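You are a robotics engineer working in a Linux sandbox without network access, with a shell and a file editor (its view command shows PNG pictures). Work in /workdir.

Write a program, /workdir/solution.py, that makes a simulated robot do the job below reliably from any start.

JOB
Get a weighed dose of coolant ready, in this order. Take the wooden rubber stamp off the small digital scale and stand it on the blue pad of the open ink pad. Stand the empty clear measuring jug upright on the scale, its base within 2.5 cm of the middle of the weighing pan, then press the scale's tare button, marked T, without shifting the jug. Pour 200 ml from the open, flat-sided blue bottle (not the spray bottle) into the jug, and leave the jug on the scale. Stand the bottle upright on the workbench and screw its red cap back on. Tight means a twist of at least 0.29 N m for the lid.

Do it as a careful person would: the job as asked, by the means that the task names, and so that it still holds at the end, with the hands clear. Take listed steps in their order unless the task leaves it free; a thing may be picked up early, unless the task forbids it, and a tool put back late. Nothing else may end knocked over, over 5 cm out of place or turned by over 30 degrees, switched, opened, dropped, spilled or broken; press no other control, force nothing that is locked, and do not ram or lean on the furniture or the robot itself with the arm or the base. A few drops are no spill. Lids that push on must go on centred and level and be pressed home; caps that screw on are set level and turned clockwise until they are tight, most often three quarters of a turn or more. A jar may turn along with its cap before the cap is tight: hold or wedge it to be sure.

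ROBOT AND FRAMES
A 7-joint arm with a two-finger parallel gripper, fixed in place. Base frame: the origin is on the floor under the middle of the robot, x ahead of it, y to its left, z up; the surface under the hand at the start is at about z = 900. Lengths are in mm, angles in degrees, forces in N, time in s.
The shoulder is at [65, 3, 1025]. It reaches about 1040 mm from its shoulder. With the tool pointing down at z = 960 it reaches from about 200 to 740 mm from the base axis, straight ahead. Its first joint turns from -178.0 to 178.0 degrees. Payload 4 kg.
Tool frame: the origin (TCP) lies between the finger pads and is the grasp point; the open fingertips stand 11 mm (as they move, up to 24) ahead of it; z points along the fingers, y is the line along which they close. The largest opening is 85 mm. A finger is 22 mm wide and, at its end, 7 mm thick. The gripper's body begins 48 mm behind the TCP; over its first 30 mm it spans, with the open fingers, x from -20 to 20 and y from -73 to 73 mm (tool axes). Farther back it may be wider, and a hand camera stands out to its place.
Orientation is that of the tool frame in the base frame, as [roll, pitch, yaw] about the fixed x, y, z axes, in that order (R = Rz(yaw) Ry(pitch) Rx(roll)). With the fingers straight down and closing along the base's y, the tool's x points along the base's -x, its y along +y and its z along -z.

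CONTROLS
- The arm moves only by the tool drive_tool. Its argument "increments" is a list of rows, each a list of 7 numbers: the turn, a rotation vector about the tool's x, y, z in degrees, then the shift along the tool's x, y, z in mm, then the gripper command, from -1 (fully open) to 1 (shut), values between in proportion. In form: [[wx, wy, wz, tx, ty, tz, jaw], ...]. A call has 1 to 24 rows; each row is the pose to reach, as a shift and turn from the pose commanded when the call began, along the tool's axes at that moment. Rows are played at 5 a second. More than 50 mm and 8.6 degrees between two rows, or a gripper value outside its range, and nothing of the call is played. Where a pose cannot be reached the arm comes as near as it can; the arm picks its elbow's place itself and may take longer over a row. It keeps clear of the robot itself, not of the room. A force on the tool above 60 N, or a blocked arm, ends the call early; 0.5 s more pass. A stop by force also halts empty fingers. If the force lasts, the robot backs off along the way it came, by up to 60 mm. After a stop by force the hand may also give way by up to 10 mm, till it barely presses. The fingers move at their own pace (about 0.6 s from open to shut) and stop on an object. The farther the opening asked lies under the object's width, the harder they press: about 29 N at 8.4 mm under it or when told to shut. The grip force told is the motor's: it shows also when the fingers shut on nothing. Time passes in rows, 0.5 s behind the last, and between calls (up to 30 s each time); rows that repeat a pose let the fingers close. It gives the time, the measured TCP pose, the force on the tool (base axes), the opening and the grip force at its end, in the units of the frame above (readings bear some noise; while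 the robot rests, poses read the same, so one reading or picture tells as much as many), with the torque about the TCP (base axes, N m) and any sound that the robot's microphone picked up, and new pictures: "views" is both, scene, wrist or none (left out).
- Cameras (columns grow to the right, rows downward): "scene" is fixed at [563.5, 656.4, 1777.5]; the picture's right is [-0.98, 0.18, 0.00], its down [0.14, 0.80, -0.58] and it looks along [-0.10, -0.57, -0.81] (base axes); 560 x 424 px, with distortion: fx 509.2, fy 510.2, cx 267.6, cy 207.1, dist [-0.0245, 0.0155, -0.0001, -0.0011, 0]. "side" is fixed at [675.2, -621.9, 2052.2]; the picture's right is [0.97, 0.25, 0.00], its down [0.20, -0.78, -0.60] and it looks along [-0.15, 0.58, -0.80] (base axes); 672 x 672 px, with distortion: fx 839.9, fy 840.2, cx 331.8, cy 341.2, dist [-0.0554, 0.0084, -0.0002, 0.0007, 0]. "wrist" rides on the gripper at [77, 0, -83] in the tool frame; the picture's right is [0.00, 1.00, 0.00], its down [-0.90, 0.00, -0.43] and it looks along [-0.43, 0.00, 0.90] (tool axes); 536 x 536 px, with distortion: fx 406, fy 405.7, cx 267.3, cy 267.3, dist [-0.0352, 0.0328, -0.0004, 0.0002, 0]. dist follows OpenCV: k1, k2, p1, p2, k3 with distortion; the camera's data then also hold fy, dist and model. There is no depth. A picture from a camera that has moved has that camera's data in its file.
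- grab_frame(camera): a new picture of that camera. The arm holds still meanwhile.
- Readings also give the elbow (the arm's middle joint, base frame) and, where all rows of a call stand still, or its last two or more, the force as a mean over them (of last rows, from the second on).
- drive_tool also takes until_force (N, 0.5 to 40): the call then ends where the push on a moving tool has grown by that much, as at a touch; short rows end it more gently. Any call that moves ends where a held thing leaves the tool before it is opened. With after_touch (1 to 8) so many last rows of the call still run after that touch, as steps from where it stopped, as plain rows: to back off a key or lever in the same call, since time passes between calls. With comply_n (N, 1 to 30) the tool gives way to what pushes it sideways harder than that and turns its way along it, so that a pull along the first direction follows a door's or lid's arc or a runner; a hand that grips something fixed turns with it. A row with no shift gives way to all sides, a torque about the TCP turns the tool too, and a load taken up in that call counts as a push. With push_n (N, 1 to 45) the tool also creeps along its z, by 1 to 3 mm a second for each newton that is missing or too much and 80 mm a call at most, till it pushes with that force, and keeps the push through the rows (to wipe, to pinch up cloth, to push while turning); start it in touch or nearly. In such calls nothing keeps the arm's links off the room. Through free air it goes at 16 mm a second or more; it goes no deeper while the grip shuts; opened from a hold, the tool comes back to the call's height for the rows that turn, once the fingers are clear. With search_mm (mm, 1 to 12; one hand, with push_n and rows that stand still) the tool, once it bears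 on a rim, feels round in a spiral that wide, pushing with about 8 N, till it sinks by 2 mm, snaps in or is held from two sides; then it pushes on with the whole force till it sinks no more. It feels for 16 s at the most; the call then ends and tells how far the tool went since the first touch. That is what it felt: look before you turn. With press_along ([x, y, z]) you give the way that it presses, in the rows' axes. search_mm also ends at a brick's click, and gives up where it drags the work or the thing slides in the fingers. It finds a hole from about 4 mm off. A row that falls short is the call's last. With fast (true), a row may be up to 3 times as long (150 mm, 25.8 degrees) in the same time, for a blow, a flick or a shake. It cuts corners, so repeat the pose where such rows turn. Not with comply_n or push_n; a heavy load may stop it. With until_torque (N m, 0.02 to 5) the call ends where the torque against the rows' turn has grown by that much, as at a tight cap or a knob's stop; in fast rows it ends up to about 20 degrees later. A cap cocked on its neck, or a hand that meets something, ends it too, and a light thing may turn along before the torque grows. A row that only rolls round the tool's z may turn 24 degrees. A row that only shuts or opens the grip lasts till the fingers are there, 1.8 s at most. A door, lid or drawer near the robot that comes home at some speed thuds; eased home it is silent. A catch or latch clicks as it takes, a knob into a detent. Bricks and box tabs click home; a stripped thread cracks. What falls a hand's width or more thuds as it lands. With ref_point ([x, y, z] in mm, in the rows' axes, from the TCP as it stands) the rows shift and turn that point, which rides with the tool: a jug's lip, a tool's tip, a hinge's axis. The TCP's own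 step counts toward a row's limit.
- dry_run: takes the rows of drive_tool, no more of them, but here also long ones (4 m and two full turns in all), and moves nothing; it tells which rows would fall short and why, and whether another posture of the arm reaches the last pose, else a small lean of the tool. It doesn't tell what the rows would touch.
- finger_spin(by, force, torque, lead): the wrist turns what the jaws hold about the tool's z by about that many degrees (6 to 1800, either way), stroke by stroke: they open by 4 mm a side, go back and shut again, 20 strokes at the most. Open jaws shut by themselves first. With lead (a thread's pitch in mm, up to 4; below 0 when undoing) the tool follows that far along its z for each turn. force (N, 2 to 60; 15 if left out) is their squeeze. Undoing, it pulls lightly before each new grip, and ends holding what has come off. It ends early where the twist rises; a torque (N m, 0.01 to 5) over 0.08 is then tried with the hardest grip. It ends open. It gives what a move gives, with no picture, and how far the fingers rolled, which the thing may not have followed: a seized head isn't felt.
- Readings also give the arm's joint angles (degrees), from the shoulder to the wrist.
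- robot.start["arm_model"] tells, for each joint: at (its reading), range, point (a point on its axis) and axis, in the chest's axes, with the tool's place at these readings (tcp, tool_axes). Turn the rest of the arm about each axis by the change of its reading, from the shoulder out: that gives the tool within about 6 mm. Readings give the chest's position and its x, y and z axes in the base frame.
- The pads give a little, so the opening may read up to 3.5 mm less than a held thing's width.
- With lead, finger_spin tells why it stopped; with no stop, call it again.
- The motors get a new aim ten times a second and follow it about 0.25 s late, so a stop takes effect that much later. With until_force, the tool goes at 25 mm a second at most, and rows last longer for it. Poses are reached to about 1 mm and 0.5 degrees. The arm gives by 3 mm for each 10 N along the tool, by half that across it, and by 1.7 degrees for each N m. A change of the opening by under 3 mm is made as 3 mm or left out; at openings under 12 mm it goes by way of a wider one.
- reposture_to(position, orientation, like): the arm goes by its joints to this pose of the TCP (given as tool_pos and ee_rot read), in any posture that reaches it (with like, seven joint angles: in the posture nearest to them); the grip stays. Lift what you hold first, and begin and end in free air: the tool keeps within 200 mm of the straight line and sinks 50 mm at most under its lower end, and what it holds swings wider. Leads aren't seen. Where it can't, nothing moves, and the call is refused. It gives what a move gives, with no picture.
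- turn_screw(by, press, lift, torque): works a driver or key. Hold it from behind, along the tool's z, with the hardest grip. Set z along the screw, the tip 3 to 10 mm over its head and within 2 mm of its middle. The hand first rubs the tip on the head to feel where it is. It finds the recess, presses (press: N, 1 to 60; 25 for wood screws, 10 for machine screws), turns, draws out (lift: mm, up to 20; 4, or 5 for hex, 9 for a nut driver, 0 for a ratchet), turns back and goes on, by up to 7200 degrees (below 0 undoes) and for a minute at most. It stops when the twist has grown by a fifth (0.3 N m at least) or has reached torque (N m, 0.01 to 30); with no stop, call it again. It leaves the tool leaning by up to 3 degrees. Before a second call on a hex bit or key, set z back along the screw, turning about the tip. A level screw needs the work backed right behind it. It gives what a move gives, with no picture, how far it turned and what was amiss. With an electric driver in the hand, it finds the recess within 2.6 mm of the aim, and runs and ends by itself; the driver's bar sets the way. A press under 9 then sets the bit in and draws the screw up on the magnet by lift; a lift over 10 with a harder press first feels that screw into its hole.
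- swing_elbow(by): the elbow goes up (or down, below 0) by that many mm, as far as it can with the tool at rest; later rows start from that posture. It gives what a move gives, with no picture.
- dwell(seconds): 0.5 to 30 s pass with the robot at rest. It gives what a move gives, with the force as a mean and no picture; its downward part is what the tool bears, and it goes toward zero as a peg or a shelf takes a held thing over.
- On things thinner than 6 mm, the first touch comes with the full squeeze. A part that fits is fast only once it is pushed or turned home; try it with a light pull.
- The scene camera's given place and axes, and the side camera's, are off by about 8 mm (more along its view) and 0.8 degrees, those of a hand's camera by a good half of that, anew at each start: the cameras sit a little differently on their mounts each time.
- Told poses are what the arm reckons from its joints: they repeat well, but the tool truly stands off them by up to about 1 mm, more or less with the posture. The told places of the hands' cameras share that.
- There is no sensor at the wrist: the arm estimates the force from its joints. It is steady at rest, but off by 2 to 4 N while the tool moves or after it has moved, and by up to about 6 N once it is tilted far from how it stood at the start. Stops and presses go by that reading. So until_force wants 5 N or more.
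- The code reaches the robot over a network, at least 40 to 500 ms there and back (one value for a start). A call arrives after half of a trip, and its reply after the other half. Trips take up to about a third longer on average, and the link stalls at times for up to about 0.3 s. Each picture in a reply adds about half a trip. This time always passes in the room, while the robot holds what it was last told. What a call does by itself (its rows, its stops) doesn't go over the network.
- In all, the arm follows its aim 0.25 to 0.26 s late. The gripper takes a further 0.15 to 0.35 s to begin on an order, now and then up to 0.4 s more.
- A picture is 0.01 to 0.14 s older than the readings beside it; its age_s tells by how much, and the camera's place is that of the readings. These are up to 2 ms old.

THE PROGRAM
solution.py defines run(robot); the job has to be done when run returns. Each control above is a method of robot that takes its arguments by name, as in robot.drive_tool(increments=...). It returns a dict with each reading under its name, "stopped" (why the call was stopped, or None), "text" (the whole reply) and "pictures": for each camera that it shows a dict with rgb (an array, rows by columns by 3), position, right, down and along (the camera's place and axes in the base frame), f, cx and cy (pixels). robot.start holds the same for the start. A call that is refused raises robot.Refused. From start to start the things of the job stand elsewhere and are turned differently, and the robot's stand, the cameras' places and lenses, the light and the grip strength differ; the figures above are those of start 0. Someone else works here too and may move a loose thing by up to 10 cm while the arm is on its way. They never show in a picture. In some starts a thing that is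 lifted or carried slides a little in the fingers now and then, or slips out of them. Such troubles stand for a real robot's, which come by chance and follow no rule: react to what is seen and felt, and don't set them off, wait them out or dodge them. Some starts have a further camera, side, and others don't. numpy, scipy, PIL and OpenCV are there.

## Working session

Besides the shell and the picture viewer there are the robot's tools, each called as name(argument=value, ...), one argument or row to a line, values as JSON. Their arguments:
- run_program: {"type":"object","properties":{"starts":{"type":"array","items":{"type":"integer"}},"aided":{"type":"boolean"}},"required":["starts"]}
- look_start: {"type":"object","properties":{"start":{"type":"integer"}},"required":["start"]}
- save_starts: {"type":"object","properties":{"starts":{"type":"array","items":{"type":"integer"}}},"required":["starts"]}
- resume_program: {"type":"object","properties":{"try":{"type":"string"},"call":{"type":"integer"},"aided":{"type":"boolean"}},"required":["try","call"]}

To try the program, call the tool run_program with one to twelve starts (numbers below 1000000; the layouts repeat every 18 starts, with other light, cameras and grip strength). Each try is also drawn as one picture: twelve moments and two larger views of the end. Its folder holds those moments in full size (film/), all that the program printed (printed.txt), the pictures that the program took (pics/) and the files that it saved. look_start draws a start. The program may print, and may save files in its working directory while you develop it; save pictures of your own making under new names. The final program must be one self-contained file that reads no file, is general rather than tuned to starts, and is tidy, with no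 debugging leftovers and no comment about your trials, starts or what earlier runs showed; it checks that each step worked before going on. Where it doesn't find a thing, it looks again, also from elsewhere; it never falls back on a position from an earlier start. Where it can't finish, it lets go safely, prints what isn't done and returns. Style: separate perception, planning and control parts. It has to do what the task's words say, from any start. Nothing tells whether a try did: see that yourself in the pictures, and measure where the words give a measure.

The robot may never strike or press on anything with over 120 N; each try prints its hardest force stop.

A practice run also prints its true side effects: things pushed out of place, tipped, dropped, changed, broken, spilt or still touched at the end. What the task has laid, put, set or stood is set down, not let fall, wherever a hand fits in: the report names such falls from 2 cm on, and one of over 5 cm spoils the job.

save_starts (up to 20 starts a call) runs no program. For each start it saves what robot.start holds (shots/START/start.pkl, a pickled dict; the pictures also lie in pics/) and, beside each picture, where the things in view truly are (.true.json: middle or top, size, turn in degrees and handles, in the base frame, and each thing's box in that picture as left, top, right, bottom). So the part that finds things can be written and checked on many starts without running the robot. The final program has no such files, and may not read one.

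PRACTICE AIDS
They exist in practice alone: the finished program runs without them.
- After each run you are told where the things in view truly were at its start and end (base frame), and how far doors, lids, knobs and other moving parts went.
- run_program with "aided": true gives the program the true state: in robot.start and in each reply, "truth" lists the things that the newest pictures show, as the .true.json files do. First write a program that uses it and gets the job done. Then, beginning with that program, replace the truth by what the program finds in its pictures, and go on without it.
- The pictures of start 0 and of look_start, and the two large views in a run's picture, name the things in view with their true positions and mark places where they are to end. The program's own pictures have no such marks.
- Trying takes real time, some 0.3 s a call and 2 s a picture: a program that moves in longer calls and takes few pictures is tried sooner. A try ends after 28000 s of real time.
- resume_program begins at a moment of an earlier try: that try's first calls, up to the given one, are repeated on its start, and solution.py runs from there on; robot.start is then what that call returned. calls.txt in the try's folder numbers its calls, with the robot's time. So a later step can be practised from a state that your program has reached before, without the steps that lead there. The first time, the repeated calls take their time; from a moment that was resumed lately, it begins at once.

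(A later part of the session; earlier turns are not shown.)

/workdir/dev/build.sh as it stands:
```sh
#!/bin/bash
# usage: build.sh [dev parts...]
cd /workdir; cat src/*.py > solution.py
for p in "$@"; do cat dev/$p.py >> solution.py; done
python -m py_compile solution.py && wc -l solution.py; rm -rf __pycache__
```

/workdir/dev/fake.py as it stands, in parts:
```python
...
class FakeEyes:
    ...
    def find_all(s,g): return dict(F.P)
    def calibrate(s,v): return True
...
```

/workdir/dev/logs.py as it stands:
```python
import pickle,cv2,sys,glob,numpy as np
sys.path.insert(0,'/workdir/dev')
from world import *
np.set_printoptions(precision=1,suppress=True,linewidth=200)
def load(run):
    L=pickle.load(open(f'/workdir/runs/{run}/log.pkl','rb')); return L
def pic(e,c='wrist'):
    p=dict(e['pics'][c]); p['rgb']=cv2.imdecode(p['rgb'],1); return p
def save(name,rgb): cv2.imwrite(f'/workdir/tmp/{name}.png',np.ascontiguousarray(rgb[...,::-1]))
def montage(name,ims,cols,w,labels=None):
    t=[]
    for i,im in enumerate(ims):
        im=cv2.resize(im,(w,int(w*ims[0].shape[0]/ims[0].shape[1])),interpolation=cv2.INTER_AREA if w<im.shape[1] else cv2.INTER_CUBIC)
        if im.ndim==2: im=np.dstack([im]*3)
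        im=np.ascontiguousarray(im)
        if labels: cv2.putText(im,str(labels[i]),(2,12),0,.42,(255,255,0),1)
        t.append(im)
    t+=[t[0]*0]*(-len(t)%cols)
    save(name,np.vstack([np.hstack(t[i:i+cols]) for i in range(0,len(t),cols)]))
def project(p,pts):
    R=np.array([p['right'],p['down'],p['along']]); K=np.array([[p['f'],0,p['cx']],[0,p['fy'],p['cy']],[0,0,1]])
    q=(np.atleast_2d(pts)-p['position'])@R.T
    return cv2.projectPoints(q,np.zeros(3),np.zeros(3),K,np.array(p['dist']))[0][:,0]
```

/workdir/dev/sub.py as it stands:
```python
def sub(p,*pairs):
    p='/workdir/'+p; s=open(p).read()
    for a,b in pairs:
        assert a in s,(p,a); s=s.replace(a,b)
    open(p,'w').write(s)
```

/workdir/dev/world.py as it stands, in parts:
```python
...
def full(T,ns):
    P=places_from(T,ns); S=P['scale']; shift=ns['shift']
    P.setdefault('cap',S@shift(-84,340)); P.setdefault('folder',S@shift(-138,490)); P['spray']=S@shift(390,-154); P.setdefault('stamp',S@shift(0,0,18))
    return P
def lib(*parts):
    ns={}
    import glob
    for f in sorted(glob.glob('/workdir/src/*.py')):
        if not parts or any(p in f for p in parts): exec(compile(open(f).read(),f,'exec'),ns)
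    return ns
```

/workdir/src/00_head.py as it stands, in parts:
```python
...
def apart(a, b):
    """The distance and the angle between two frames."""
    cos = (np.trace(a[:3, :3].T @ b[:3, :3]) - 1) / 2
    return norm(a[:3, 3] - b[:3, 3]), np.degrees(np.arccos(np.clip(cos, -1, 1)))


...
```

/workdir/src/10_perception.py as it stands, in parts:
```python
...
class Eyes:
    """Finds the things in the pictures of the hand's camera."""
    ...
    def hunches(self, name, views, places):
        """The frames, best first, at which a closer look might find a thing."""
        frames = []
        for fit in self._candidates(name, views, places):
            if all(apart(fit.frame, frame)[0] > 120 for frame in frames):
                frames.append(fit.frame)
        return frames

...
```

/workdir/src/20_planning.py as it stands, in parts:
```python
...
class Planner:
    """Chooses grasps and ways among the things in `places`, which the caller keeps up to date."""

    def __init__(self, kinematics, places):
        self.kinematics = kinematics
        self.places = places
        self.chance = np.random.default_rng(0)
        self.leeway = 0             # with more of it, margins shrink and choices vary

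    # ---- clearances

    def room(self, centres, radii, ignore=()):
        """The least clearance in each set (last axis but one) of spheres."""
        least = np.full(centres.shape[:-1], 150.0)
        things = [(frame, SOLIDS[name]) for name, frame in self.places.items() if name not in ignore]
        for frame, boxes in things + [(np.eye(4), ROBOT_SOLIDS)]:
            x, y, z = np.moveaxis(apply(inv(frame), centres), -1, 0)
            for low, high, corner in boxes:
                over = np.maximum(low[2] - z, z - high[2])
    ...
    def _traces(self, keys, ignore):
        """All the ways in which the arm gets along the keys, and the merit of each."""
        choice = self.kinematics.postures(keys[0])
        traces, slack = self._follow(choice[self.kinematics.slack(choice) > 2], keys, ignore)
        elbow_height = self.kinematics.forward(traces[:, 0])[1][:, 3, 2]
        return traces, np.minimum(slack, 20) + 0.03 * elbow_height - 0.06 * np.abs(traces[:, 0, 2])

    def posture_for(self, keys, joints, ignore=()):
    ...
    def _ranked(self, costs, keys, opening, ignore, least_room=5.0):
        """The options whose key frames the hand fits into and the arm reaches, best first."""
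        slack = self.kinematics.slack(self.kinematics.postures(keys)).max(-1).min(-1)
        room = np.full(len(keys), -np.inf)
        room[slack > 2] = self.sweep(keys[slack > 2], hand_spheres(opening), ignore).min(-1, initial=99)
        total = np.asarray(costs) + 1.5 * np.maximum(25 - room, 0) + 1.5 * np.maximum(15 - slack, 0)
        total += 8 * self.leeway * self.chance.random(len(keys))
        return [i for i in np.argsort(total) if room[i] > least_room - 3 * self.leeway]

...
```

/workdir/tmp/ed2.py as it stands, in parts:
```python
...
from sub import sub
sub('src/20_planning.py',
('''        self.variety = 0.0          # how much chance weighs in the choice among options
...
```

```bash
cd /workdir && python - <<'E'
import sys; sys.path.insert(0,'dev')
from sub import sub
sub('src/20_planning.py',
('''        return traces, np.minimum(slack, 20) + 0.03 * elbow_height - 0.06 * np.abs(traces[:, 0, 2])
''','''        merit = np.minimum(slack, 20) + 0.03 * elbow_height - 0.06 * np.abs(traces[:, 0, 2])
        return traces, merit + self._whim(len(traces))
'''),
('''        total += 8 * self.leeway * self.chance.random(len(keys))
        return [i for i in np.argsort(total) if''','''        return [i for i in np.argsort(total + self._whim(len(keys))) if'''),
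('''    # ---- clearances
''','''    def _whim(self, count):
        return 8 * self.leeway * self.chance.random(count)

    # ---- clearances
'''))
E
python dev/rand.py s 208; cat > tmp/t14.py <<'E'
import sys,time; sys.path.insert(0,'/workdir/dev')
from logs import *
ns=lib(); globals().update({k:v for k,v in ns.items() if k not in('load',)}); np.set_printoptions(precision=1)
for r in sys.argv[1:]:
    L=load(r); ey=Eyes(); pics=[pic(e) for i,e in enumerate(L[:80]) if ('survey' in e['where'] and 'wrist' in e['pics'])][:5]
    P=full([e for e in L if 'survey' in e['where']][-1]['T'],ns); t=time.time()
    ok=ey.calibrate(pics); Q=ey.find_all({})
    print(r,ok,ey.mount[:3,3],{n:round(apart(Q[n],P[n])[0]) if n in Q else None for n in P},'hunch',[round(apart(h,P['jug'])[0]) for h in ey.hunches('jug',ey.overviews,Q)],round(time.time()-t))
E
(python tmp/t14.py 014_start{2,13,3,4,5} > tmp/a.txt & python tmp/t14.py 014_start{6,7,10,14,16,17} > tmp/b.txt; wait); cat tmp/a.txt tmp/b.txt; dev/build.sh rec watch
```

```text
208 10 scale [69. 39.] 0 494 {'Setback: the arm has no free way.': 5}  
014_start2 True [  4.2  92.4 124.2] {'scale': 658, 'stamp': None, 'pad': None, 'jug': None, 'bottle': None, 'folder': None, 'cap': None, 'spray': None} hunch [130, 582, 655, 239] 9
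014_start13 True [-4.4  6.7 -3.6] {'scale': 2, 'stamp': 2, 'pad': 3, 'jug': 6, 'bottle': 3, 'cap': 4, 'folder': 5, 'spray': 12} hunch [6, 638, 580, 397] 12
014_start3 True [-2.   9.1 -0.6] {'scale': 4, 'stamp': 5, 'pad': 8, 'jug': 8, 'bottle': 6, 'cap': 4, 'folder': 4, 'spray': 2} hunch [8, 557, 705] 11
014_start4 True [5.  3.9 9.8] {'scale': 2, 'stamp': 2, 'pad': 4, 'jug': 3, 'bottle': 3, 'cap': 2, 'folder': 1, 'spray': None} hunch [3, 413, 528, 409] 10
014_start5 True [-1.9 -5.3  2. ] {'scale': 3, 'stamp': 4, 'pad': 5, 'jug': 3, 'bottle': 4, 'cap': 2, 'folder': 1, 'spray': None} hunch [3, 562, 426, 440, 237] 12
014_start6 True [ 1.6 -1.3 -2.9] {'scale': 2, 'stamp': 1, 'pad': 2, 'jug': 1, 'bottle': 2, 'cap': None, 'folder': 1, 'spray': None} hunch [1, 707, 479, 582, 218] 10
014_start7 True [-5.3  2.3  4.7] {'scale': 2, 'stamp': 2, 'pad': 3, 'jug': 3, 'bottle': 2, 'cap': 2, 'folder': 3, 'spray': None} hunch [3, 922, 1159, 392] 11
014_start10 True [ 2.1  5.5 -4.2] {'scale': 0, 'stamp': 0, 'pad': 2, 'jug': 1, 'bottle': 1, 'cap': 1, 'folder': 2, 'spray': 13} hunch [1, 880, 246] 9
014_start14 True [-3.4 -1.3  4. ] {'scale': 2, 'stamp': 2, 'pad': 3, 'jug': 1, 'bottle': 2, 'cap': 2, 'folder': 1, 'spray': None} hunch [1, 718, 404, 257] 11
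014_start16 True [ 0.2 -3.5 -1. ] {'scale': 3, 'stamp': 3, 'pad': 3, 'jug': 5, 'bottle': 2, 'cap': 2, 'folder': 3, 'spray': 8} hunch [5, 278, 506] 10
014_start17 True [-1.3  2.1  7.5] {'scale': 1, 'stamp': 1, 'pad': 2, 'jug': 1, 'bottle': 1, 'cap': 1, 'folder': 1, 'spray': None} hunch [1, 595, 248] 9
1900 solution.py
```

```bash
cd /workdir && ls && ls src dev tmp | head -100 && wc -l src/*.py && cat src/00_head.py src/10_perception.py
```

```text
dev
pics
runs
shots
solution.py
src
start0
tmp
dev:
ba.py
base0.py
build.sh
cam0.py
crop.py
e1.py
e2.py
e3.py
e4.py
e5.py
e6.py
extra1.py
fake.py
kin0.py
logs.py
mont.py
ovl.py
rand.py
rec.py
snaps.py
stub.py
sub.py
summ.py
tplan.py
truth.py
watch.py
weigh.py
world.py
x1.py

src:
00_head.py
10_perception.py
15_display.py
20_planning.py
30_control.py
35_doser.py
40_job.py

tmp:
a.png
a.txt
b.png
b.txt
cal0.npy
cal1.npy
cal2.npy
cal3.npy
cal4.npy
cal5.npy
cal6.npy
disp.pkl
dose.pkl
ed1.py
ed2.py
f1.txt
f2.txt
glyphs.pkl
k.py
m.png
m2.png
t1.py
t10.py
t11.py
t12.py
t13.py
t14.py
t15.py
t16.py
t17.py
t18.py
t19.py
t2.py
t20.py
t21.py
t22.py
t23.py
t24.py
t3.py
t4.py
t5.py
t6.py
t7.py
t8.py
t9.py
  154 src/00_head.py
  436 src/10_perception.py
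   64 src/15_display.py
  565 src/20_planning.py
  116 src/30_control.py
   55 src/35_doser.py
  408 src/40_job.py
 1798 total
"""Weigh out a dose of coolant: clear the scale, tare a jug on it, pour, and cap the bottle.

Lengths are in mm, angles in degrees, forces in N and time in s. A frame is a 4 x 4 matrix.
A thing's frame has its origin in the middle of its foot and its z axis along its height.

The parts of the program:
  geometry    frames and paths
  perception  finds the things in pictures and reads the scale
  planning    the arm's kinematics, clearances, grasps, routes and the pouring poses
  control     moves the arm, meters the dose and does the steps of the job
"""
import itertools
from collections import Counter, namedtuple
from functools import partial

import cv2
import numpy as np
from numpy.linalg import inv, norm
from scipy.optimize import least_squares
from scipy.spatial.transform import Rotation

# ======================================================================================
# Geometry
# ======================================================================================

UP = np.array([0.0, 0.0, 1.0])
BENCH = 900.0

PAN_HEIGHT = 18.0                           # the scale's origin lies under the middle of its pan
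BUTTON = np.array([-104.0, -55.0, 21.0])    # top of the tare button, on the scale
DISPLAY = np.array([-103.5, 1.5, 18.5])     # middle of the display, on the scale
PAD_HEIGHT = 14.0
KNOB_HEIGHT = 61.0                          # middle of the stamp's round knob
JUG_HEIGHT, JUG_RADIUS = 145.0, 60.0        # its handle points along its x
NECK_HEIGHT, NECK_RADIUS = 210.0, 17.0      # the bottle's flat sides run along its x
CAP_HEIGHT = 22.0
CAP_SEAT, CAP_HOME = 207.5, 205.0           # the cap's foot: set loosely on the neck, and screwed on
TIGHT = 0.29                                # the twist of a tight cap, in N m
OPEN = 85.0                                 # the hand's widest opening


def unit(vectors):
    return vectors / np.maximum(norm(vectors, axis=-1, keepdims=True), 1e-9)


def shift(x=0.0, y=0.0, z=0.0):
    frame = np.eye(4)
    frame[:3, 3] = x, y, z
    return frame


def turn(axis, degrees):
    i, j = {"x": (1, 2), "y": (2, 0), "z": (0, 1)}[axis]
    cos, sin = np.cos(np.radians(degrees)), np.sin(np.radians(degrees))
    frame = np.eye(4)
    frame[i, i], frame[i, j], frame[j, i], frame[j, j] = cos, -sin, sin, cos
    return frame


def nudge(values):
    """The frame for a shift (three values) and a rotation vector (three more)."""
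    frame = shift(*values[:3])
    frame[:3, :3] = cv2.Rodrigues(np.radians(np.asarray(values[3:], float)))[0]
    return frame


def standing(position, yaw):
    return shift(*position) @ turn("z", yaw)


def hand(yaw, lean=0.0):
    """Fingers down with the camera on the side of `yaw`; `lean` swings the fingers that way."""
    return turn("z", yaw) @ turn("y", -lean) @ turn("x", 180)


def apply(frames, points):
    """Points (n, 3) or one point, carried by one frame or by a stack of frames."""
    points = np.asarray(points, float)
    origin = frames[..., :3, 3] if points.ndim == 1 else frames[..., None, :3, 3]
    return points @ np.swapaxes(frames[..., :3, :3], -1, -2) + origin


def bearing(vector):
    return np.degrees(np.arctan2(vector[1], vector[0]))


def yaw_of(frame):
    return bearing(frame[:, 0])


def tilt_of(frame):
    return np.degrees(np.arccos(np.clip(frame[2, 2], -1, 1)))


def wrap(degrees, period=360.0):
    return (degrees + period / 2) % period - period / 2


def apart(a, b):
    """The distance and the angle between two frames."""
    cos = (np.trace(a[:3, :3].T @ b[:3, :3]) - 1) / 2
    return norm(a[:3, 3] - b[:3, 3]), np.degrees(np.arccos(np.clip(cos, -1, 1)))


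def blend(a, b, shares):
    """The frames that lie these shares of the straight way from a to b."""
    shares = np.asarray(shares, float)[:, None]
    twist = Rotation.from_matrix(a[:3, :3].T @ b[:3, :3]).as_rotvec()
    frames = np.tile(np.eye(4), (len(shares), 1, 1))
    frames[:, :3, :3] = a[:3, :3] @ Rotation.from_rotvec(shares * twist).as_matrix()
    frames[:, :3, 3] = a[:3, 3] + shares * (b[:3, 3] - a[:3, 3])
    return frames


def fill_path(keys, mm=25.0, degrees=7.0, eased=False):
    """The frames from key to key in steps of about this size, the first key included."""
    path = [keys[0][None]]
    for a, b in zip(keys, keys[1:]):
        distance, angle = apart(a, b)
        steps = max(distance / mm, angle / degrees)
        count = max(1, int(np.ceil(max(steps, 2 * np.sqrt(steps)) if eased else steps)))
        shares = np.arange(1, count + 1) / count
        path.append(blend(a, b, shares ** 2 * (3 - 2 * shares) if eased else shares))
    return np.concatenate(path)


def slab(length, width, corner, z, at=(0.0, 0.0), count=28):
    """Points round a level rectangle with rounded corners."""
    angles = (np.arange(count) + 0.5) * 2 * np.pi / count
    way = np.column_stack([np.cos(angles), np.sin(angles)])
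    flat = np.sign(way) * (np.array([length, width]) / 2 - corner) + corner * way + at
    return np.column_stack([flat, np.full(count, float(z))])


def ring(radius, z, at=(0.0, 0.0), count=28):
    return slab(2 * radius, 2 * radius, radius, z, at, count)


WRIST_CAMERA = shift(77, 0, -83) @ turn("y", -25.46) @ turn("z", 90)     # in the tool's frame


def fingertip_reach(opening):
    return np.interp(opening, [0, 40, 60, OPEN], [24, 22, 18, 11])


def finger_parts(opening):
    """Convex parts, in the tool's frame, that enclose the fingers with a little to spare."""
    pad, tip = opening / 2, fingertip_reach(opening)
    sections = [(13, pad - 2.5, pad + 9, tip + 2), (14, pad - 2.5, pad + 15, tip - 38),
                (21, pad - 5, pad + 27, tip - 50), (22, pad / 2 - 4, pad / 2 + 52, -66)]
    corners = [np.array([(x * half, y, z) for x in (1, -1) for y in (inner, outer)]) for half, inner, outer, z in sections]
    return [np.vstack(pair) * [1, side, 1] for pair in zip(corners, corners[1:]) for side in (1, -1)]


# ======================================================================================
# Perception
# ======================================================================================

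# The tones of a picture are its lightness, warmth and greenness, as logarithms and with the
# bench's wood at zero. A cue weighs them so that a thing stands out from what lies round it.
# LINE is the cue for edges that may show light or dark, as those of clear things do.
GREY, DARK, BLUE, BROWN, RED, LINE = (0, -8, 0), (-3, 0, 0), (0, -3, 0), (0, 6, 0), (0, 0, -6), ()

# How a thing looks. `body` lists convex parts, whose joint outline shows by `cue`, and `marks`
# lists further outlines (cue, points). The points `probes` have tones between the two `tones`.
# After a turn by `period` the thing looks the same.
Looks = namedtuple("Looks", "cue body marks probes tones period")
Fit = namedtuple("Fit", "score frame good")


def loft(*sections):
    return [np.vstack(pair) for pair in zip(sections, sections[1:])]


def ball(radius, z):
    return np.vstack([ring(radius * np.cos(angle), z + radius * np.sin(angle)) for angle in np.linspace(-1.4, 1.4, 11)])


BLUISH, REDDISH = ((-4, -4, -0.6), (0.5, -0.62, 0.12)), ((-4, 0.15, -2), (0.4, 3, -0.22))
WOODEN = ((-0.6, -0.14, -0.08), (0.5, 0.2, 0.08))
LOOKS = {
    "scale": Looks(GREY, loft(*(slab(218, 167, 18, z, (-16.5, 0)) for z in (10, PAN_HEIGHT))),
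                   [(DARK, ring(9.25, 20, BUTTON[:2])), (LINE, slab(25, 61, 0.5, DISPLAY[2], DISPLAY[:2]))],
                   ring(62, PAN_HEIGHT), ((-1, -0.6, -0.15), (1.2, -0.14, 0.05)), 360),
    "stamp": Looks(BROWN, [*loft(slab(60, 30, 2, 4), slab(60, 30, 2, 22)), *loft(ring(10, 22), ring(8, 50)),
                           ball(16.5, KNOB_HEIGHT)],
                   [], ring(9, KNOB_HEIGHT), ((-1.8, 0.14, -0.2), (0.6, 1.2, 0.08)), 180),
    "pad": Looks(DARK, loft(*(slab(110, 144, 3, z, (0, 36)) for z in (0, 11))), [(BLUE, slab(96, 58, 1, PAD_HEIGHT))],
                 slab(80, 46, 20, PAD_HEIGHT), BLUISH, 360),
    "jug": Looks(LINE, loft(ring(50, 0), ring(58.5, JUG_HEIGHT)),
                 [(LINE, ring(58.5, JUG_HEIGHT)), (LINE, ring(48.3, 4)), (LINE, slab(36, 22, 2, 134, (76, 0)))],
                 ring(35, 70), ((-0.9, -0.45, -0.1), (0.8, 0.05, 0.08)), 360),
    "bottle": Looks(BLUE, loft(slab(116, 57, 20, 6), slab(116, 57, 20, 140), slab(108, 52, 20, 157),
                               slab(80, 47, 20, 171), slab(62, 43, 20, 187), ring(17.5, 198), ring(17, 209.5)),
                    [(LINE, ring(17, 209.5))], slab(70, 24, 12, 168), BLUISH, 180),
    "cap": Looks(RED, [np.vstack([ring(20, 0), ring(20, 19), ring(18.3, 21.5)])], [], ring(9, 20), REDDISH, 0),
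    "spray": Looks(BLUE, loft(slab(80, 52, 24, 5), slab(80, 52, 24, 85), ring(14, 170)), [],
                   ring(10, 140), BLUISH, 180),
    "folder": Looks(RED, [apply(shift(z=46) @ turn("x", 90), np.vstack([ring(12, -51), ring(12, 51)]))], [],
                    ring(7, 50), REDDISH, 180),
}
OTHER_ATTITUDES = {"cap": [shift(z=CAP_HOME)]}      # how else than standing a thing may come to rest
FINGERTIP = Looks(DARK, [np.vstack([slab(width, 7, 0.5, z) for width, z in ((22, -12), (21.5, -3), (17.5, -0.4))])],
                  [], ring(1, -5), None, 0)


class View:
    """A picture, with the frame of the camera that took it."""

    def __init__(self, picture):
        self.frame = shift(*picture["position"])
        axes = np.column_stack([picture["right"], picture["down"], picture["along"]])
        self.frame[:3, :3] = Rotation.from_matrix(axes).as_matrix()
        self.told = self.frame
        self.focus = np.array([picture["f"], picture.get("fy", picture["f"])])
        self.centre = np.array([picture["cx"], picture["cy"]])
        self.bulge = picture.get("dist", (0, 0))[:2]
        red, green, blue = cv2.split(np.log(picture["rgb"] + np.float32(6)))
        self.tones = cv2.merge([green, red - blue, green - (red + blue) / 2])
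        self.clear = np.ones_like(green)        # 0 where the hand or its load is in the way

    def _swell(self, flat):
        square = np.minimum(flat[..., :1] ** 2 + flat[..., 1:] ** 2, 1)
        return 1 + square * (self.bulge[0] + square * self.bulge[1])

    def project(self, points):
        local = apply(inv(self.frame), points)
        flat = local[..., :2] / np.maximum(local[..., 2:], 10)
        return self.centre + self.focus * flat * self._swell(flat)

    def rays(self, pixels):
        """The directions, in the camera's axes, in which these pixels look."""
        flat = (pixels - self.centre) / self.focus
        return np.pad(flat / self._swell(flat / self._swell(flat)), ((0, 0), (0, 1)), constant_values=1)

    def mm_per_pixel(self, point):
        return norm(point - self.frame[:3, 3]) / self.focus[0]

    def covers(self, frame):
        return sample(self.clear, self.project([frame[:3, 3]]))[0] > 0.5

    def shows(self, tones):
        """1 where the picture is clear and has tones between these two."""
        low, high = np.float32(tones)
        return self.clear * (cv2.inRange(cv2.blur(self.tones, (3, 3)), low, high) > 0)

    def paint(self, mask, part, value):
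        cv2.fillConvexPoly(mask, cv2.convexHull(self.project(part).round().astype(np.int32)), value)

    def hide(self, part):
        self.paint(self.clear, part, 0)

    def outline(self, part):
        """Points along the outline of a convex part, and its outward normals in the picture."""
        corners = part[cv2.convexHull(np.float32(self.project(part)), returnPoints=False)[:, 0]]
        corners = np.vstack([corners, corners[:1]])
        run = np.append(0, np.cumsum(norm(np.diff(corners, axis=0), axis=1)))
        stops = np.linspace(0, run[-1], int(3.5 * np.sqrt(run[-1])), endpoint=False)
        points, ahead = (np.column_stack([np.interp(stops + lead, run, column) for column in corners.T])
                         for lead in (0, 0.5))
        return points, unit(self.project(ahead) - self.project(points))[:, ::-1] * [1, -1]

    def edges(self, looks, frame):
        """The edges (cue, points, normals) that a thing at this frame would show."""
        parts = [apply(frame, part) for part in looks.body]
        points, normals = (np.vstack(pieces) for pieces in zip(*map(self.outline, parts)))
        if len(parts) > 1:
            cover = np.zeros_like(self.clear)
            for part in parts:
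                self.paint(cover, part, 1)
            outer = sample(cover, self.project(points) + 2.5 * normals) < 0.5
            points, normals = points[outer], normals[outer]
        return [(looks.cue, points, normals)] + [(cue, *self.outline(apply(frame, mark))) for cue, mark in looks.marks]


def sample(image, pixels):
    """The values of an image at these pixels; 0 outside it."""
    grid = np.float32(pixels).reshape(len(pixels), -1, 2)
    return cv2.remap(image, grid, None, cv2.INTER_LINEAR).reshape(pixels.shape[:-1] + image.shape[2:])


def level_grid(middle, reach, step):
    """A square of level points about a point."""
    steps = np.arange(-round(reach / step), round(reach / step) + 1) * step
    return np.stack(np.meshgrid(steps, steps, [0], indexing="ij"), -1)[:, :, 0] + middle


class Matcher:
    """Fits the edges of one thing to some views."""

    COARSE = 8.0

    def __init__(self, looks, views):
        self.looks, self.views = looks, views
        self.radius = norm(np.vstack(looks.body + [mark for _, mark in looks.marks])[:, :2], axis=1).max()
        self._fields = {}

    def _field(self, view, cue, blur):
        """At each pixel, the drop in a cue, or for LINE the doubled direction across any line."""
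        if (view, cue, blur) not in self._fields:
            image = cv2.transform(view.tones, np.float32([cue or (1, 0.5, 0)]))
            image = cv2.GaussianBlur(image, (0, 0), blur if cue else 1)
            x, y = (cv2.Sobel(image, -1, *order, scale=0.125) for order in ((1, 0), (0, 1)))
            if cue:
                field = cv2.merge([x, y]) * np.float32(-2.5 * np.hypot(blur, 1.3))
            else:
                strength = cv2.GaussianBlur(x * x + y * y, (0, 0), 1.5) + 0.012 ** 2
                field = cv2.GaussianBlur(cv2.merge([x * x - y * y, 2 * x * y]) / strength[..., None], (0, 0), blur)
< truncated lines 413-423 >
...es), 1.0)
        for view in self._views_of(frame):
            blur = 2.0 ** np.clip(np.round(np.log2(0.5 * step / view.mm_per_pixel(frame[:3, 3]))), 0, 3)
            for cue, points, normals in view.edges(self.looks, frame):
                pixels = view.project(apply(moves, points))
                x, y = normals.T
                facing = normals if cue else np.column_stack([x * x - y * y, 2 * x * y])
                answer = np.einsum("mni,ni->mn", sample(self._field(view, cue, blur), pixels), facing)
                seen = sample(view.clear, pixels)
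                total += (seen * (answer / (1 + np.abs(answer)) if cue else answer)).sum(1)
                count += (0.92 * seen + 0.08).sum(1)
        return total / count

    def tone_share(self, points, unseen=0):
        """For each set of probe points, the share that has the thing's tones; `unseen` if hidden."""
        hits, seen = 3.0 * unseen, np.full(len(points), 3.0)
        for view in self.views:
            pixels = view.project(points)
            hits, seen = hits + sample(view.shows(self.looks.tones), pixels).sum(1), seen + sample(view.clear, pixels).sum(1)
        return hits / seen

    def refine(self, frame, steps=(4, 2, 1, 0.4), plane=None):
        """The best fit near a frame, and its score. It moves in the x-y plane of `plane`."""
        for step in steps:
            pivot = shift(*frame[:3, 3]) if plane is None else plane
            turns = [0] if not self.looks.period and tilt_of(frame) < 45 else range(-2, 3)
            moves = pivot @ np.array([shift(x * step, y * step) @ turn("z", angle * step * 70 / self.radius)
                                      for x in range(-2, 3) for y in range(-2, 3) for angle in turns]) @ inv(pivot)
            scores = self.scores(frame, moves, step)
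            frame = moves[scores.argmax()] @ frame
        return frame, scores.max()

    def _best_turn(self, frame, period):
        turned = [shift(*frame[:3, 3]) @ turn("z", angle) @ shift(*-frame[:3, 3]) @ frame
                  for angle in range(0, period or 1, 6)]
        return max(turned, key=lambda candidate: self.scores(candidate, np.eye(4)[None], 4)[0])

    def search(self, spots, attitude):
        """The best fits, with their scores, of a thing in this attitude at any of the spots."""
        period = self.looks.period if tilt_of(attitude) < 45 else 360
        yaws = range(0, period, 15) if period and self.looks.cue else [0]
        tiles = np.unique(spots // 200, axis=0, return_inverse=True)[1].ravel()
        scores = np.zeros((len(spots), len(yaws)))
        for tile, (column, yaw) in itertools.product(set(tiles), enumerate(yaws)):
            middle = spots[tiles == tile].mean(0)
            moves = np.array([shift(*spot - middle) for spot in spots[tiles == tile]])
            scores[tiles == tile, column] = self.scores(standing(middle, yaw) @ attitude, moves, self.COARSE)
        fits = []
        while len(fits) < 6 and scores.max(initial=0) > 0:
            row, column = np.unravel_index(scores.argmax(), scores.shape)
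            scores[norm(spots - spots[row], axis=1) < 20] = 0
            rough, _ = self.refine(standing(spots[row], yaws[column]) @ attitude, (6, 3))
            fits.append(self.refine(self._best_turn(rough, period)))
        return sorted(fits, key=lambda fit: -fit[1])


def wood_tones(views):
    """The tones of the bench: the warmer half of all that is light and neither red nor green."""
    tones = np.vstack([view.tones[::4, ::4].reshape(-1, 3) for view in views])
    tones = tones[(tones[:, 0] > 4.3) & (np.abs(tones[:, 1] - 0.2) < 0.5) & (np.abs(tones[:, 2] - 0.03) < 0.12)]
    warmth = np.uint8(250 * (tones[:, 1] + 0.3))
    return np.median(tones[warmth > cv2.threshold(warmth, 0, 1, cv2.THRESH_OTSU)[0]], 0)


def match_grain(views, reach=25):
    """Pairs of pixels, in two views each, that show the same mark in the bench's wood."""
    woods = [view.shows(WOODEN) for view in views]

    def patch(i, spot, half):
        pixels = views[i].project(level_grid(spot, half, 1))
        light = sample(views[i].tones, pixels)[..., 0]
        return cv2.GaussianBlur(light, (0, 0), 1.2) - cv2.GaussianBlur(light, (0, 0), 5)

    for i, view in enumerate(views):
        inner = cv2.erode(woods[i], np.ones((27, 27)), borderValue=0).astype(np.uint8)
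        light = cv2.GaussianBlur(view.tones[..., 0], (0, 0), 1.5)
        corners = cv2.goodFeaturesToTrack(light, 60, 0.02, 14, mask=inner, blockSize=9)
        for pixel in [] if corners is None else corners:
            spot = on_bench(view.frame, view.rays(pixel))[0]
            for j in range(len(views)):
                if j != i and sample(woods[j], views[j].project(spot + ring(18, 0))).mean() > 0.95:
                    likeness = cv2.matchTemplate(patch(j, spot, 16 + reach), patch(i, spot, 16), cv2.TM_CCOEFF_NORMED)
                    _, best, _, (y, x) = cv2.minMaxLoc(cv2.resize(likeness, None, None, 5, 5, cv2.INTER_CUBIC))
                    if best > 0.8:
                        offset = (np.array([x, y]) - 2) / 5 - reach
                        yield i, pixel, j, views[j].project([spot + np.append(offset, 0)])


def on_bench(frames, rays):
    """Where rays, given in their cameras' axes, meet the bench."""
    ways = (frames[..., :3, :3] @ rays[..., None])[..., 0]
    return frames[..., :3, 3] + ways * ((BENCH - frames[..., 2, 3]) / ways[..., 2])[..., None]


class BenchMap:
    """Where some views show the bench's top."""

    STEP = 10.0

    def __init__(self, views):
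        self.grid = level_grid((300, 0, BENCH), 1000, self.STEP)
        wooden, seen = np.sum([[sample(image, view.project(self.grid)) for image in (view.shows(WOODEN), view.clear)]
                               for view in views], 0)
        self.wood = cv2.morphologyEx(np.uint8(wooden > 0.5), cv2.MORPH_CLOSE, np.ones((4, 4)))
        _, labels, stats, _ = cv2.connectedComponentsWithStats(self.wood)
        agreed = (labels == 1 + stats[1:, cv2.CC_STAT_AREA].argmax()) & (wooden > 0.6 * seen)
        broad = cv2.morphologyEx(np.uint8(agreed), cv2.MORPH_OPEN, np.ones((6, 6)))
        self.edge = cv2.convexHull(np.float32(self.grid[broad > 0, :2]))

    def depth(self, spots):
        """How far each spot lies within the bench's edge."""
        return np.array([cv2.pointPolygonTest(self.edge, spot[:2], True) for spot in spots])

    def bare(self, spots, radius, known):
        """Which spots have only wood within the radius, but for what stood at the known points."""
        wood = self.wood | np.any([norm(self.grid - point, axis=-1) < 105 for point in known], 0)
        free = self.STEP * cv2.distanceTransform(wood, cv2.DIST_L2, 5)
        cells = np.clip(((spots - self.grid[0, 0])[:, :2] / self.STEP).round(), 0, len(self.grid) - 1).astype(int)
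        return np.minimum(free[cells[:, 0], cells[:, 1]], self.depth(spots)) > radius


def ground(places, spots):
    """The spots, set onto the bench or onto the pan or pad that lies there."""
    spots = np.array(spots, float)
    spots[:, 2] = BENCH
    for name, half, height in (("scale", (80, 80), PAN_HEIGHT), ("pad", (55, 36), PAD_HEIGHT)):
        if name in places:
            spots[(np.abs(apply(inv(places[name]), spots)[:, :2]) < half).all(1), 2] = BENCH + height
    return spots


class Eyes:
    """Finds the things in the pictures of the hand's camera."""

    LEAST_SCORE = {"scale": 0.38, "stamp": 0.38, "pad": 0.38, "jug": 0.33, "bottle": 0.38, "cap": 0.38,
                   "spray": 0.3, "folder": 0.38}

    def __init__(self):
        self.wood = None
        self.mount = np.eye(4)      # the hand's camera, in the frame in which it is said to be
        self.overviews, self.bench = [], None

    def hand_view(self, picture, gap, load=()):
        """`load` holds convex parts, in the tool's frame, round a thing in the hand."""
        view = View(picture)
        view.frame = view.told @ self.mount
        view.tones -= self.wood
        for part in [*finger_parts(gap), *load]:
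            view.hide(apply(view.told @ inv(WRIST_CAMERA), part))
        return view

    def take_in(self, pictures):
        """Keep these pictures as the overviews, and learn the wood's tones from them."""
        self.wood = wood_tones([View(picture) for picture in pictures])
        self.overviews = [self.hand_view(picture, OPEN) for picture in pictures]
        self.bench = BenchMap(self.overviews)

    def calibrate(self, pictures):
        """Find how the camera really sits on the hand, from pictures taken with the hand open.

        Marks in the wood must come out at the same place from all sides, and the fingertips where
        they are.
        """
        self.take_in(pictures)
        views = self.overviews
        pairs = [(i, views[i].rays(a)[0], j, views[j].rays(b)[0]) for i, a, j, b in match_grain(views)]
        if len(pairs) < 30:
            return False
        first, first_rays, second, second_rays = map(np.array, zip(*pairs))
        blurred = View({**pictures[0], "rgb": np.mean([picture["rgb"] for picture in pictures], 0, np.float32)})

        def grain_misses(offset):
            frames = np.array([view.told for view in views]) @ nudge(offset)
            gaps = on_bench(frames[first], first_rays) - on_bench(frames[second], second_rays)
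            return np.append(gaps[:, :2], offset / [4, 4, 7, 0.3, 0.3, 0.3])

        def all_misses(offset):
            blurred.frame = WRIST_CAMERA @ nudge(offset)
            return np.append(grain_misses(offset), np.tile(0.25 * (blurred.project(tips) - tip_pixels), 30))

        rough = least_squares(grain_misses, np.zeros(6), loss="soft_l1", f_scale=0.4).x
        blurred.frame = WRIST_CAMERA @ nudge(rough)
        tips = np.array([(0, side * (OPEN / 2 + 3.5), fingertip_reach(OPEN)) for side in (1, -1)])
        fits = [Matcher(FINGERTIP, [blurred]).refine(shift(*tip), (1, 0.5, 0.2, 0.1)) for tip in tips]
        tip_pixels = blurred.project([frame[:3, 3] for frame, _ in fits])
        self.mount = nudge(least_squares(all_misses, rough, loss="soft_l1", f_scale=0.4).x)
        self.take_in(pictures)
        return True

    def _accepts(self, name, matcher, frame, score):
        tones = matcher.tone_share(apply(frame, matcher.looks.probes)[None], unseen=1)[0]
        return score > self.LEAST_SCORE[name] and tones > 0.35

    def fit(self, name, views, guess):
        """The frame of a thing that stands about at the guess, or None."""
        matcher = Matcher(LOOKS[name], views)
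        frame, score = matcher.refine(guess)
        return frame if self._accepts(name, matcher, frame, score) else None

    def _search(self, name, views, places, middle, reach, attitude):
        """The best fits within reach of a point, and whether each is good enough.

        The thing must be over the bench, and not where `places` has another one.
        """
        others = {other: frame for other, frame in places.items() if other != name}
        matcher = Matcher(LOOKS[name], views)
        spots = ground(others, level_grid(middle, reach, matcher.COARSE).reshape(-1, 3))
        probes = apply(attitude, LOOKS[name].probes)
        probes = ring(norm(probes[:, :2], axis=1).mean(), probes[:, 2].mean(), count=8)
        shares = np.concatenate([matcher.tone_share(chunk[:, None] + probes) for chunk in np.array_split(spots, 3)])
        spots = spots[shares > 0.3]
        shares = shares[shares > 0.3] * (self.bench.depth(spots) > -30)
        for other in others.keys() - {"scale", "pad"} if name != "scale" else ():
            shares[norm(spots + attitude[:3, 3] - others[other][:3, 3], axis=1) < 38] = 0
        fits = matcher.search(spots[shares > 0.75 * shares.max(initial=0)], attitude)
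        return [Fit(score, frame, self._accepts(name, matcher, frame, score)) for frame, score in fits]

    def _candidates(self, name, views, places, middle=(300, 0, BENCH), reach=850):
        attitudes = [np.eye(4)] + (OTHER_ATTITUDES.get(name, []) if name in places else [])
        fits = [fit for attitude in attitudes for fit in self._search(name, views, places, middle, reach, attitude)]
        return sorted(fits, key=lambda fit: -fit.score)

    def find(self, name, views, places, *region):
        """The frame of a thing anywhere on the bench, or within a region (middle, reach), or None."""
        return next((fit.frame for fit in self._candidates(name, views, places, *region) if fit.good), None)

    def hunches(self, name, views, places):
        """The frames, best first, at which a closer look might find a thing."""
        frames = []
        for fit in self._candidates(name, views, places):
            if all(apart(fit.frame, frame)[0] > 120 for frame in frames):
                frames.append(fit.frame)
        return frames

    def find_all(self, guesses):
        """The frames of the things that the overviews show."""
        places = {}
        for name in ("scale", "pad", "stamp", "bottle", "cap", "jug", "folder"):
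            found = self.fit(name, self.overviews, guesses[name]) if name in guesses else None
            found = self.find(name, self.overviews, places) if found is None else found
            if found is not None:
                places[name] = found
        if "folder" in places and inv(places["folder"])[0, 3] > 0:
            places["folder"] = places["folder"] @ turn("z", 180)
        spray = self.find("spray", self.overviews, places, places["pad"][:3, 3], 330) if "pad" in places else None
        if spray is not None and min(apart(spray, frame)[0] for frame in places.values()) > 85:
            places["spray"] = spray
        return places

    def held_cap(self, picture, gap, grip):
        """The frame of the cap in the fingers, which may have slid from this grip."""
        view = self.hand_view(picture, gap)
        guess = view.told @ inv(WRIST_CAMERA) @ inv(grip)
        frame, score = Matcher(LOOKS["cap"], [view]).refine(guess, (3, 2, 1, 0.5, 0.25), guess @ turn("x", 90))
        return frame if score > 0.3 else guess

    def has_moved(self, name, view, places):
        """Whether a view shows a thing away from its place."""
        found = self.find(name, [view], places, places[name][:3, 3], 115)
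        return found is not None and apart(found, places[name])[0] > 12

    @staticmethod
    def jug_has_moved(picture, places):
        """Whether a fixed camera shows the jug away from its place on the scale."""
        view = View(picture)
        view.tones -= wood_tones([view])
        scale, score = Matcher(LOOKS["scale"], [view]).refine(places["scale"], (12, 6, 3, 1.5))
        place = scale @ inv(places["scale"]) @ places["jug"]
        spots = level_grid(place[:3, 3], 110, Matcher.COARSE).reshape(-1, 3)
        fits = Matcher(LOOKS["jug"], [view]).search(spots, turn("z", yaw_of(place)))
        return any(min(score, jug_score) > 0.44 and apart(jug, place)[0] > 16 for jug, jug_score in fits[:1])
```

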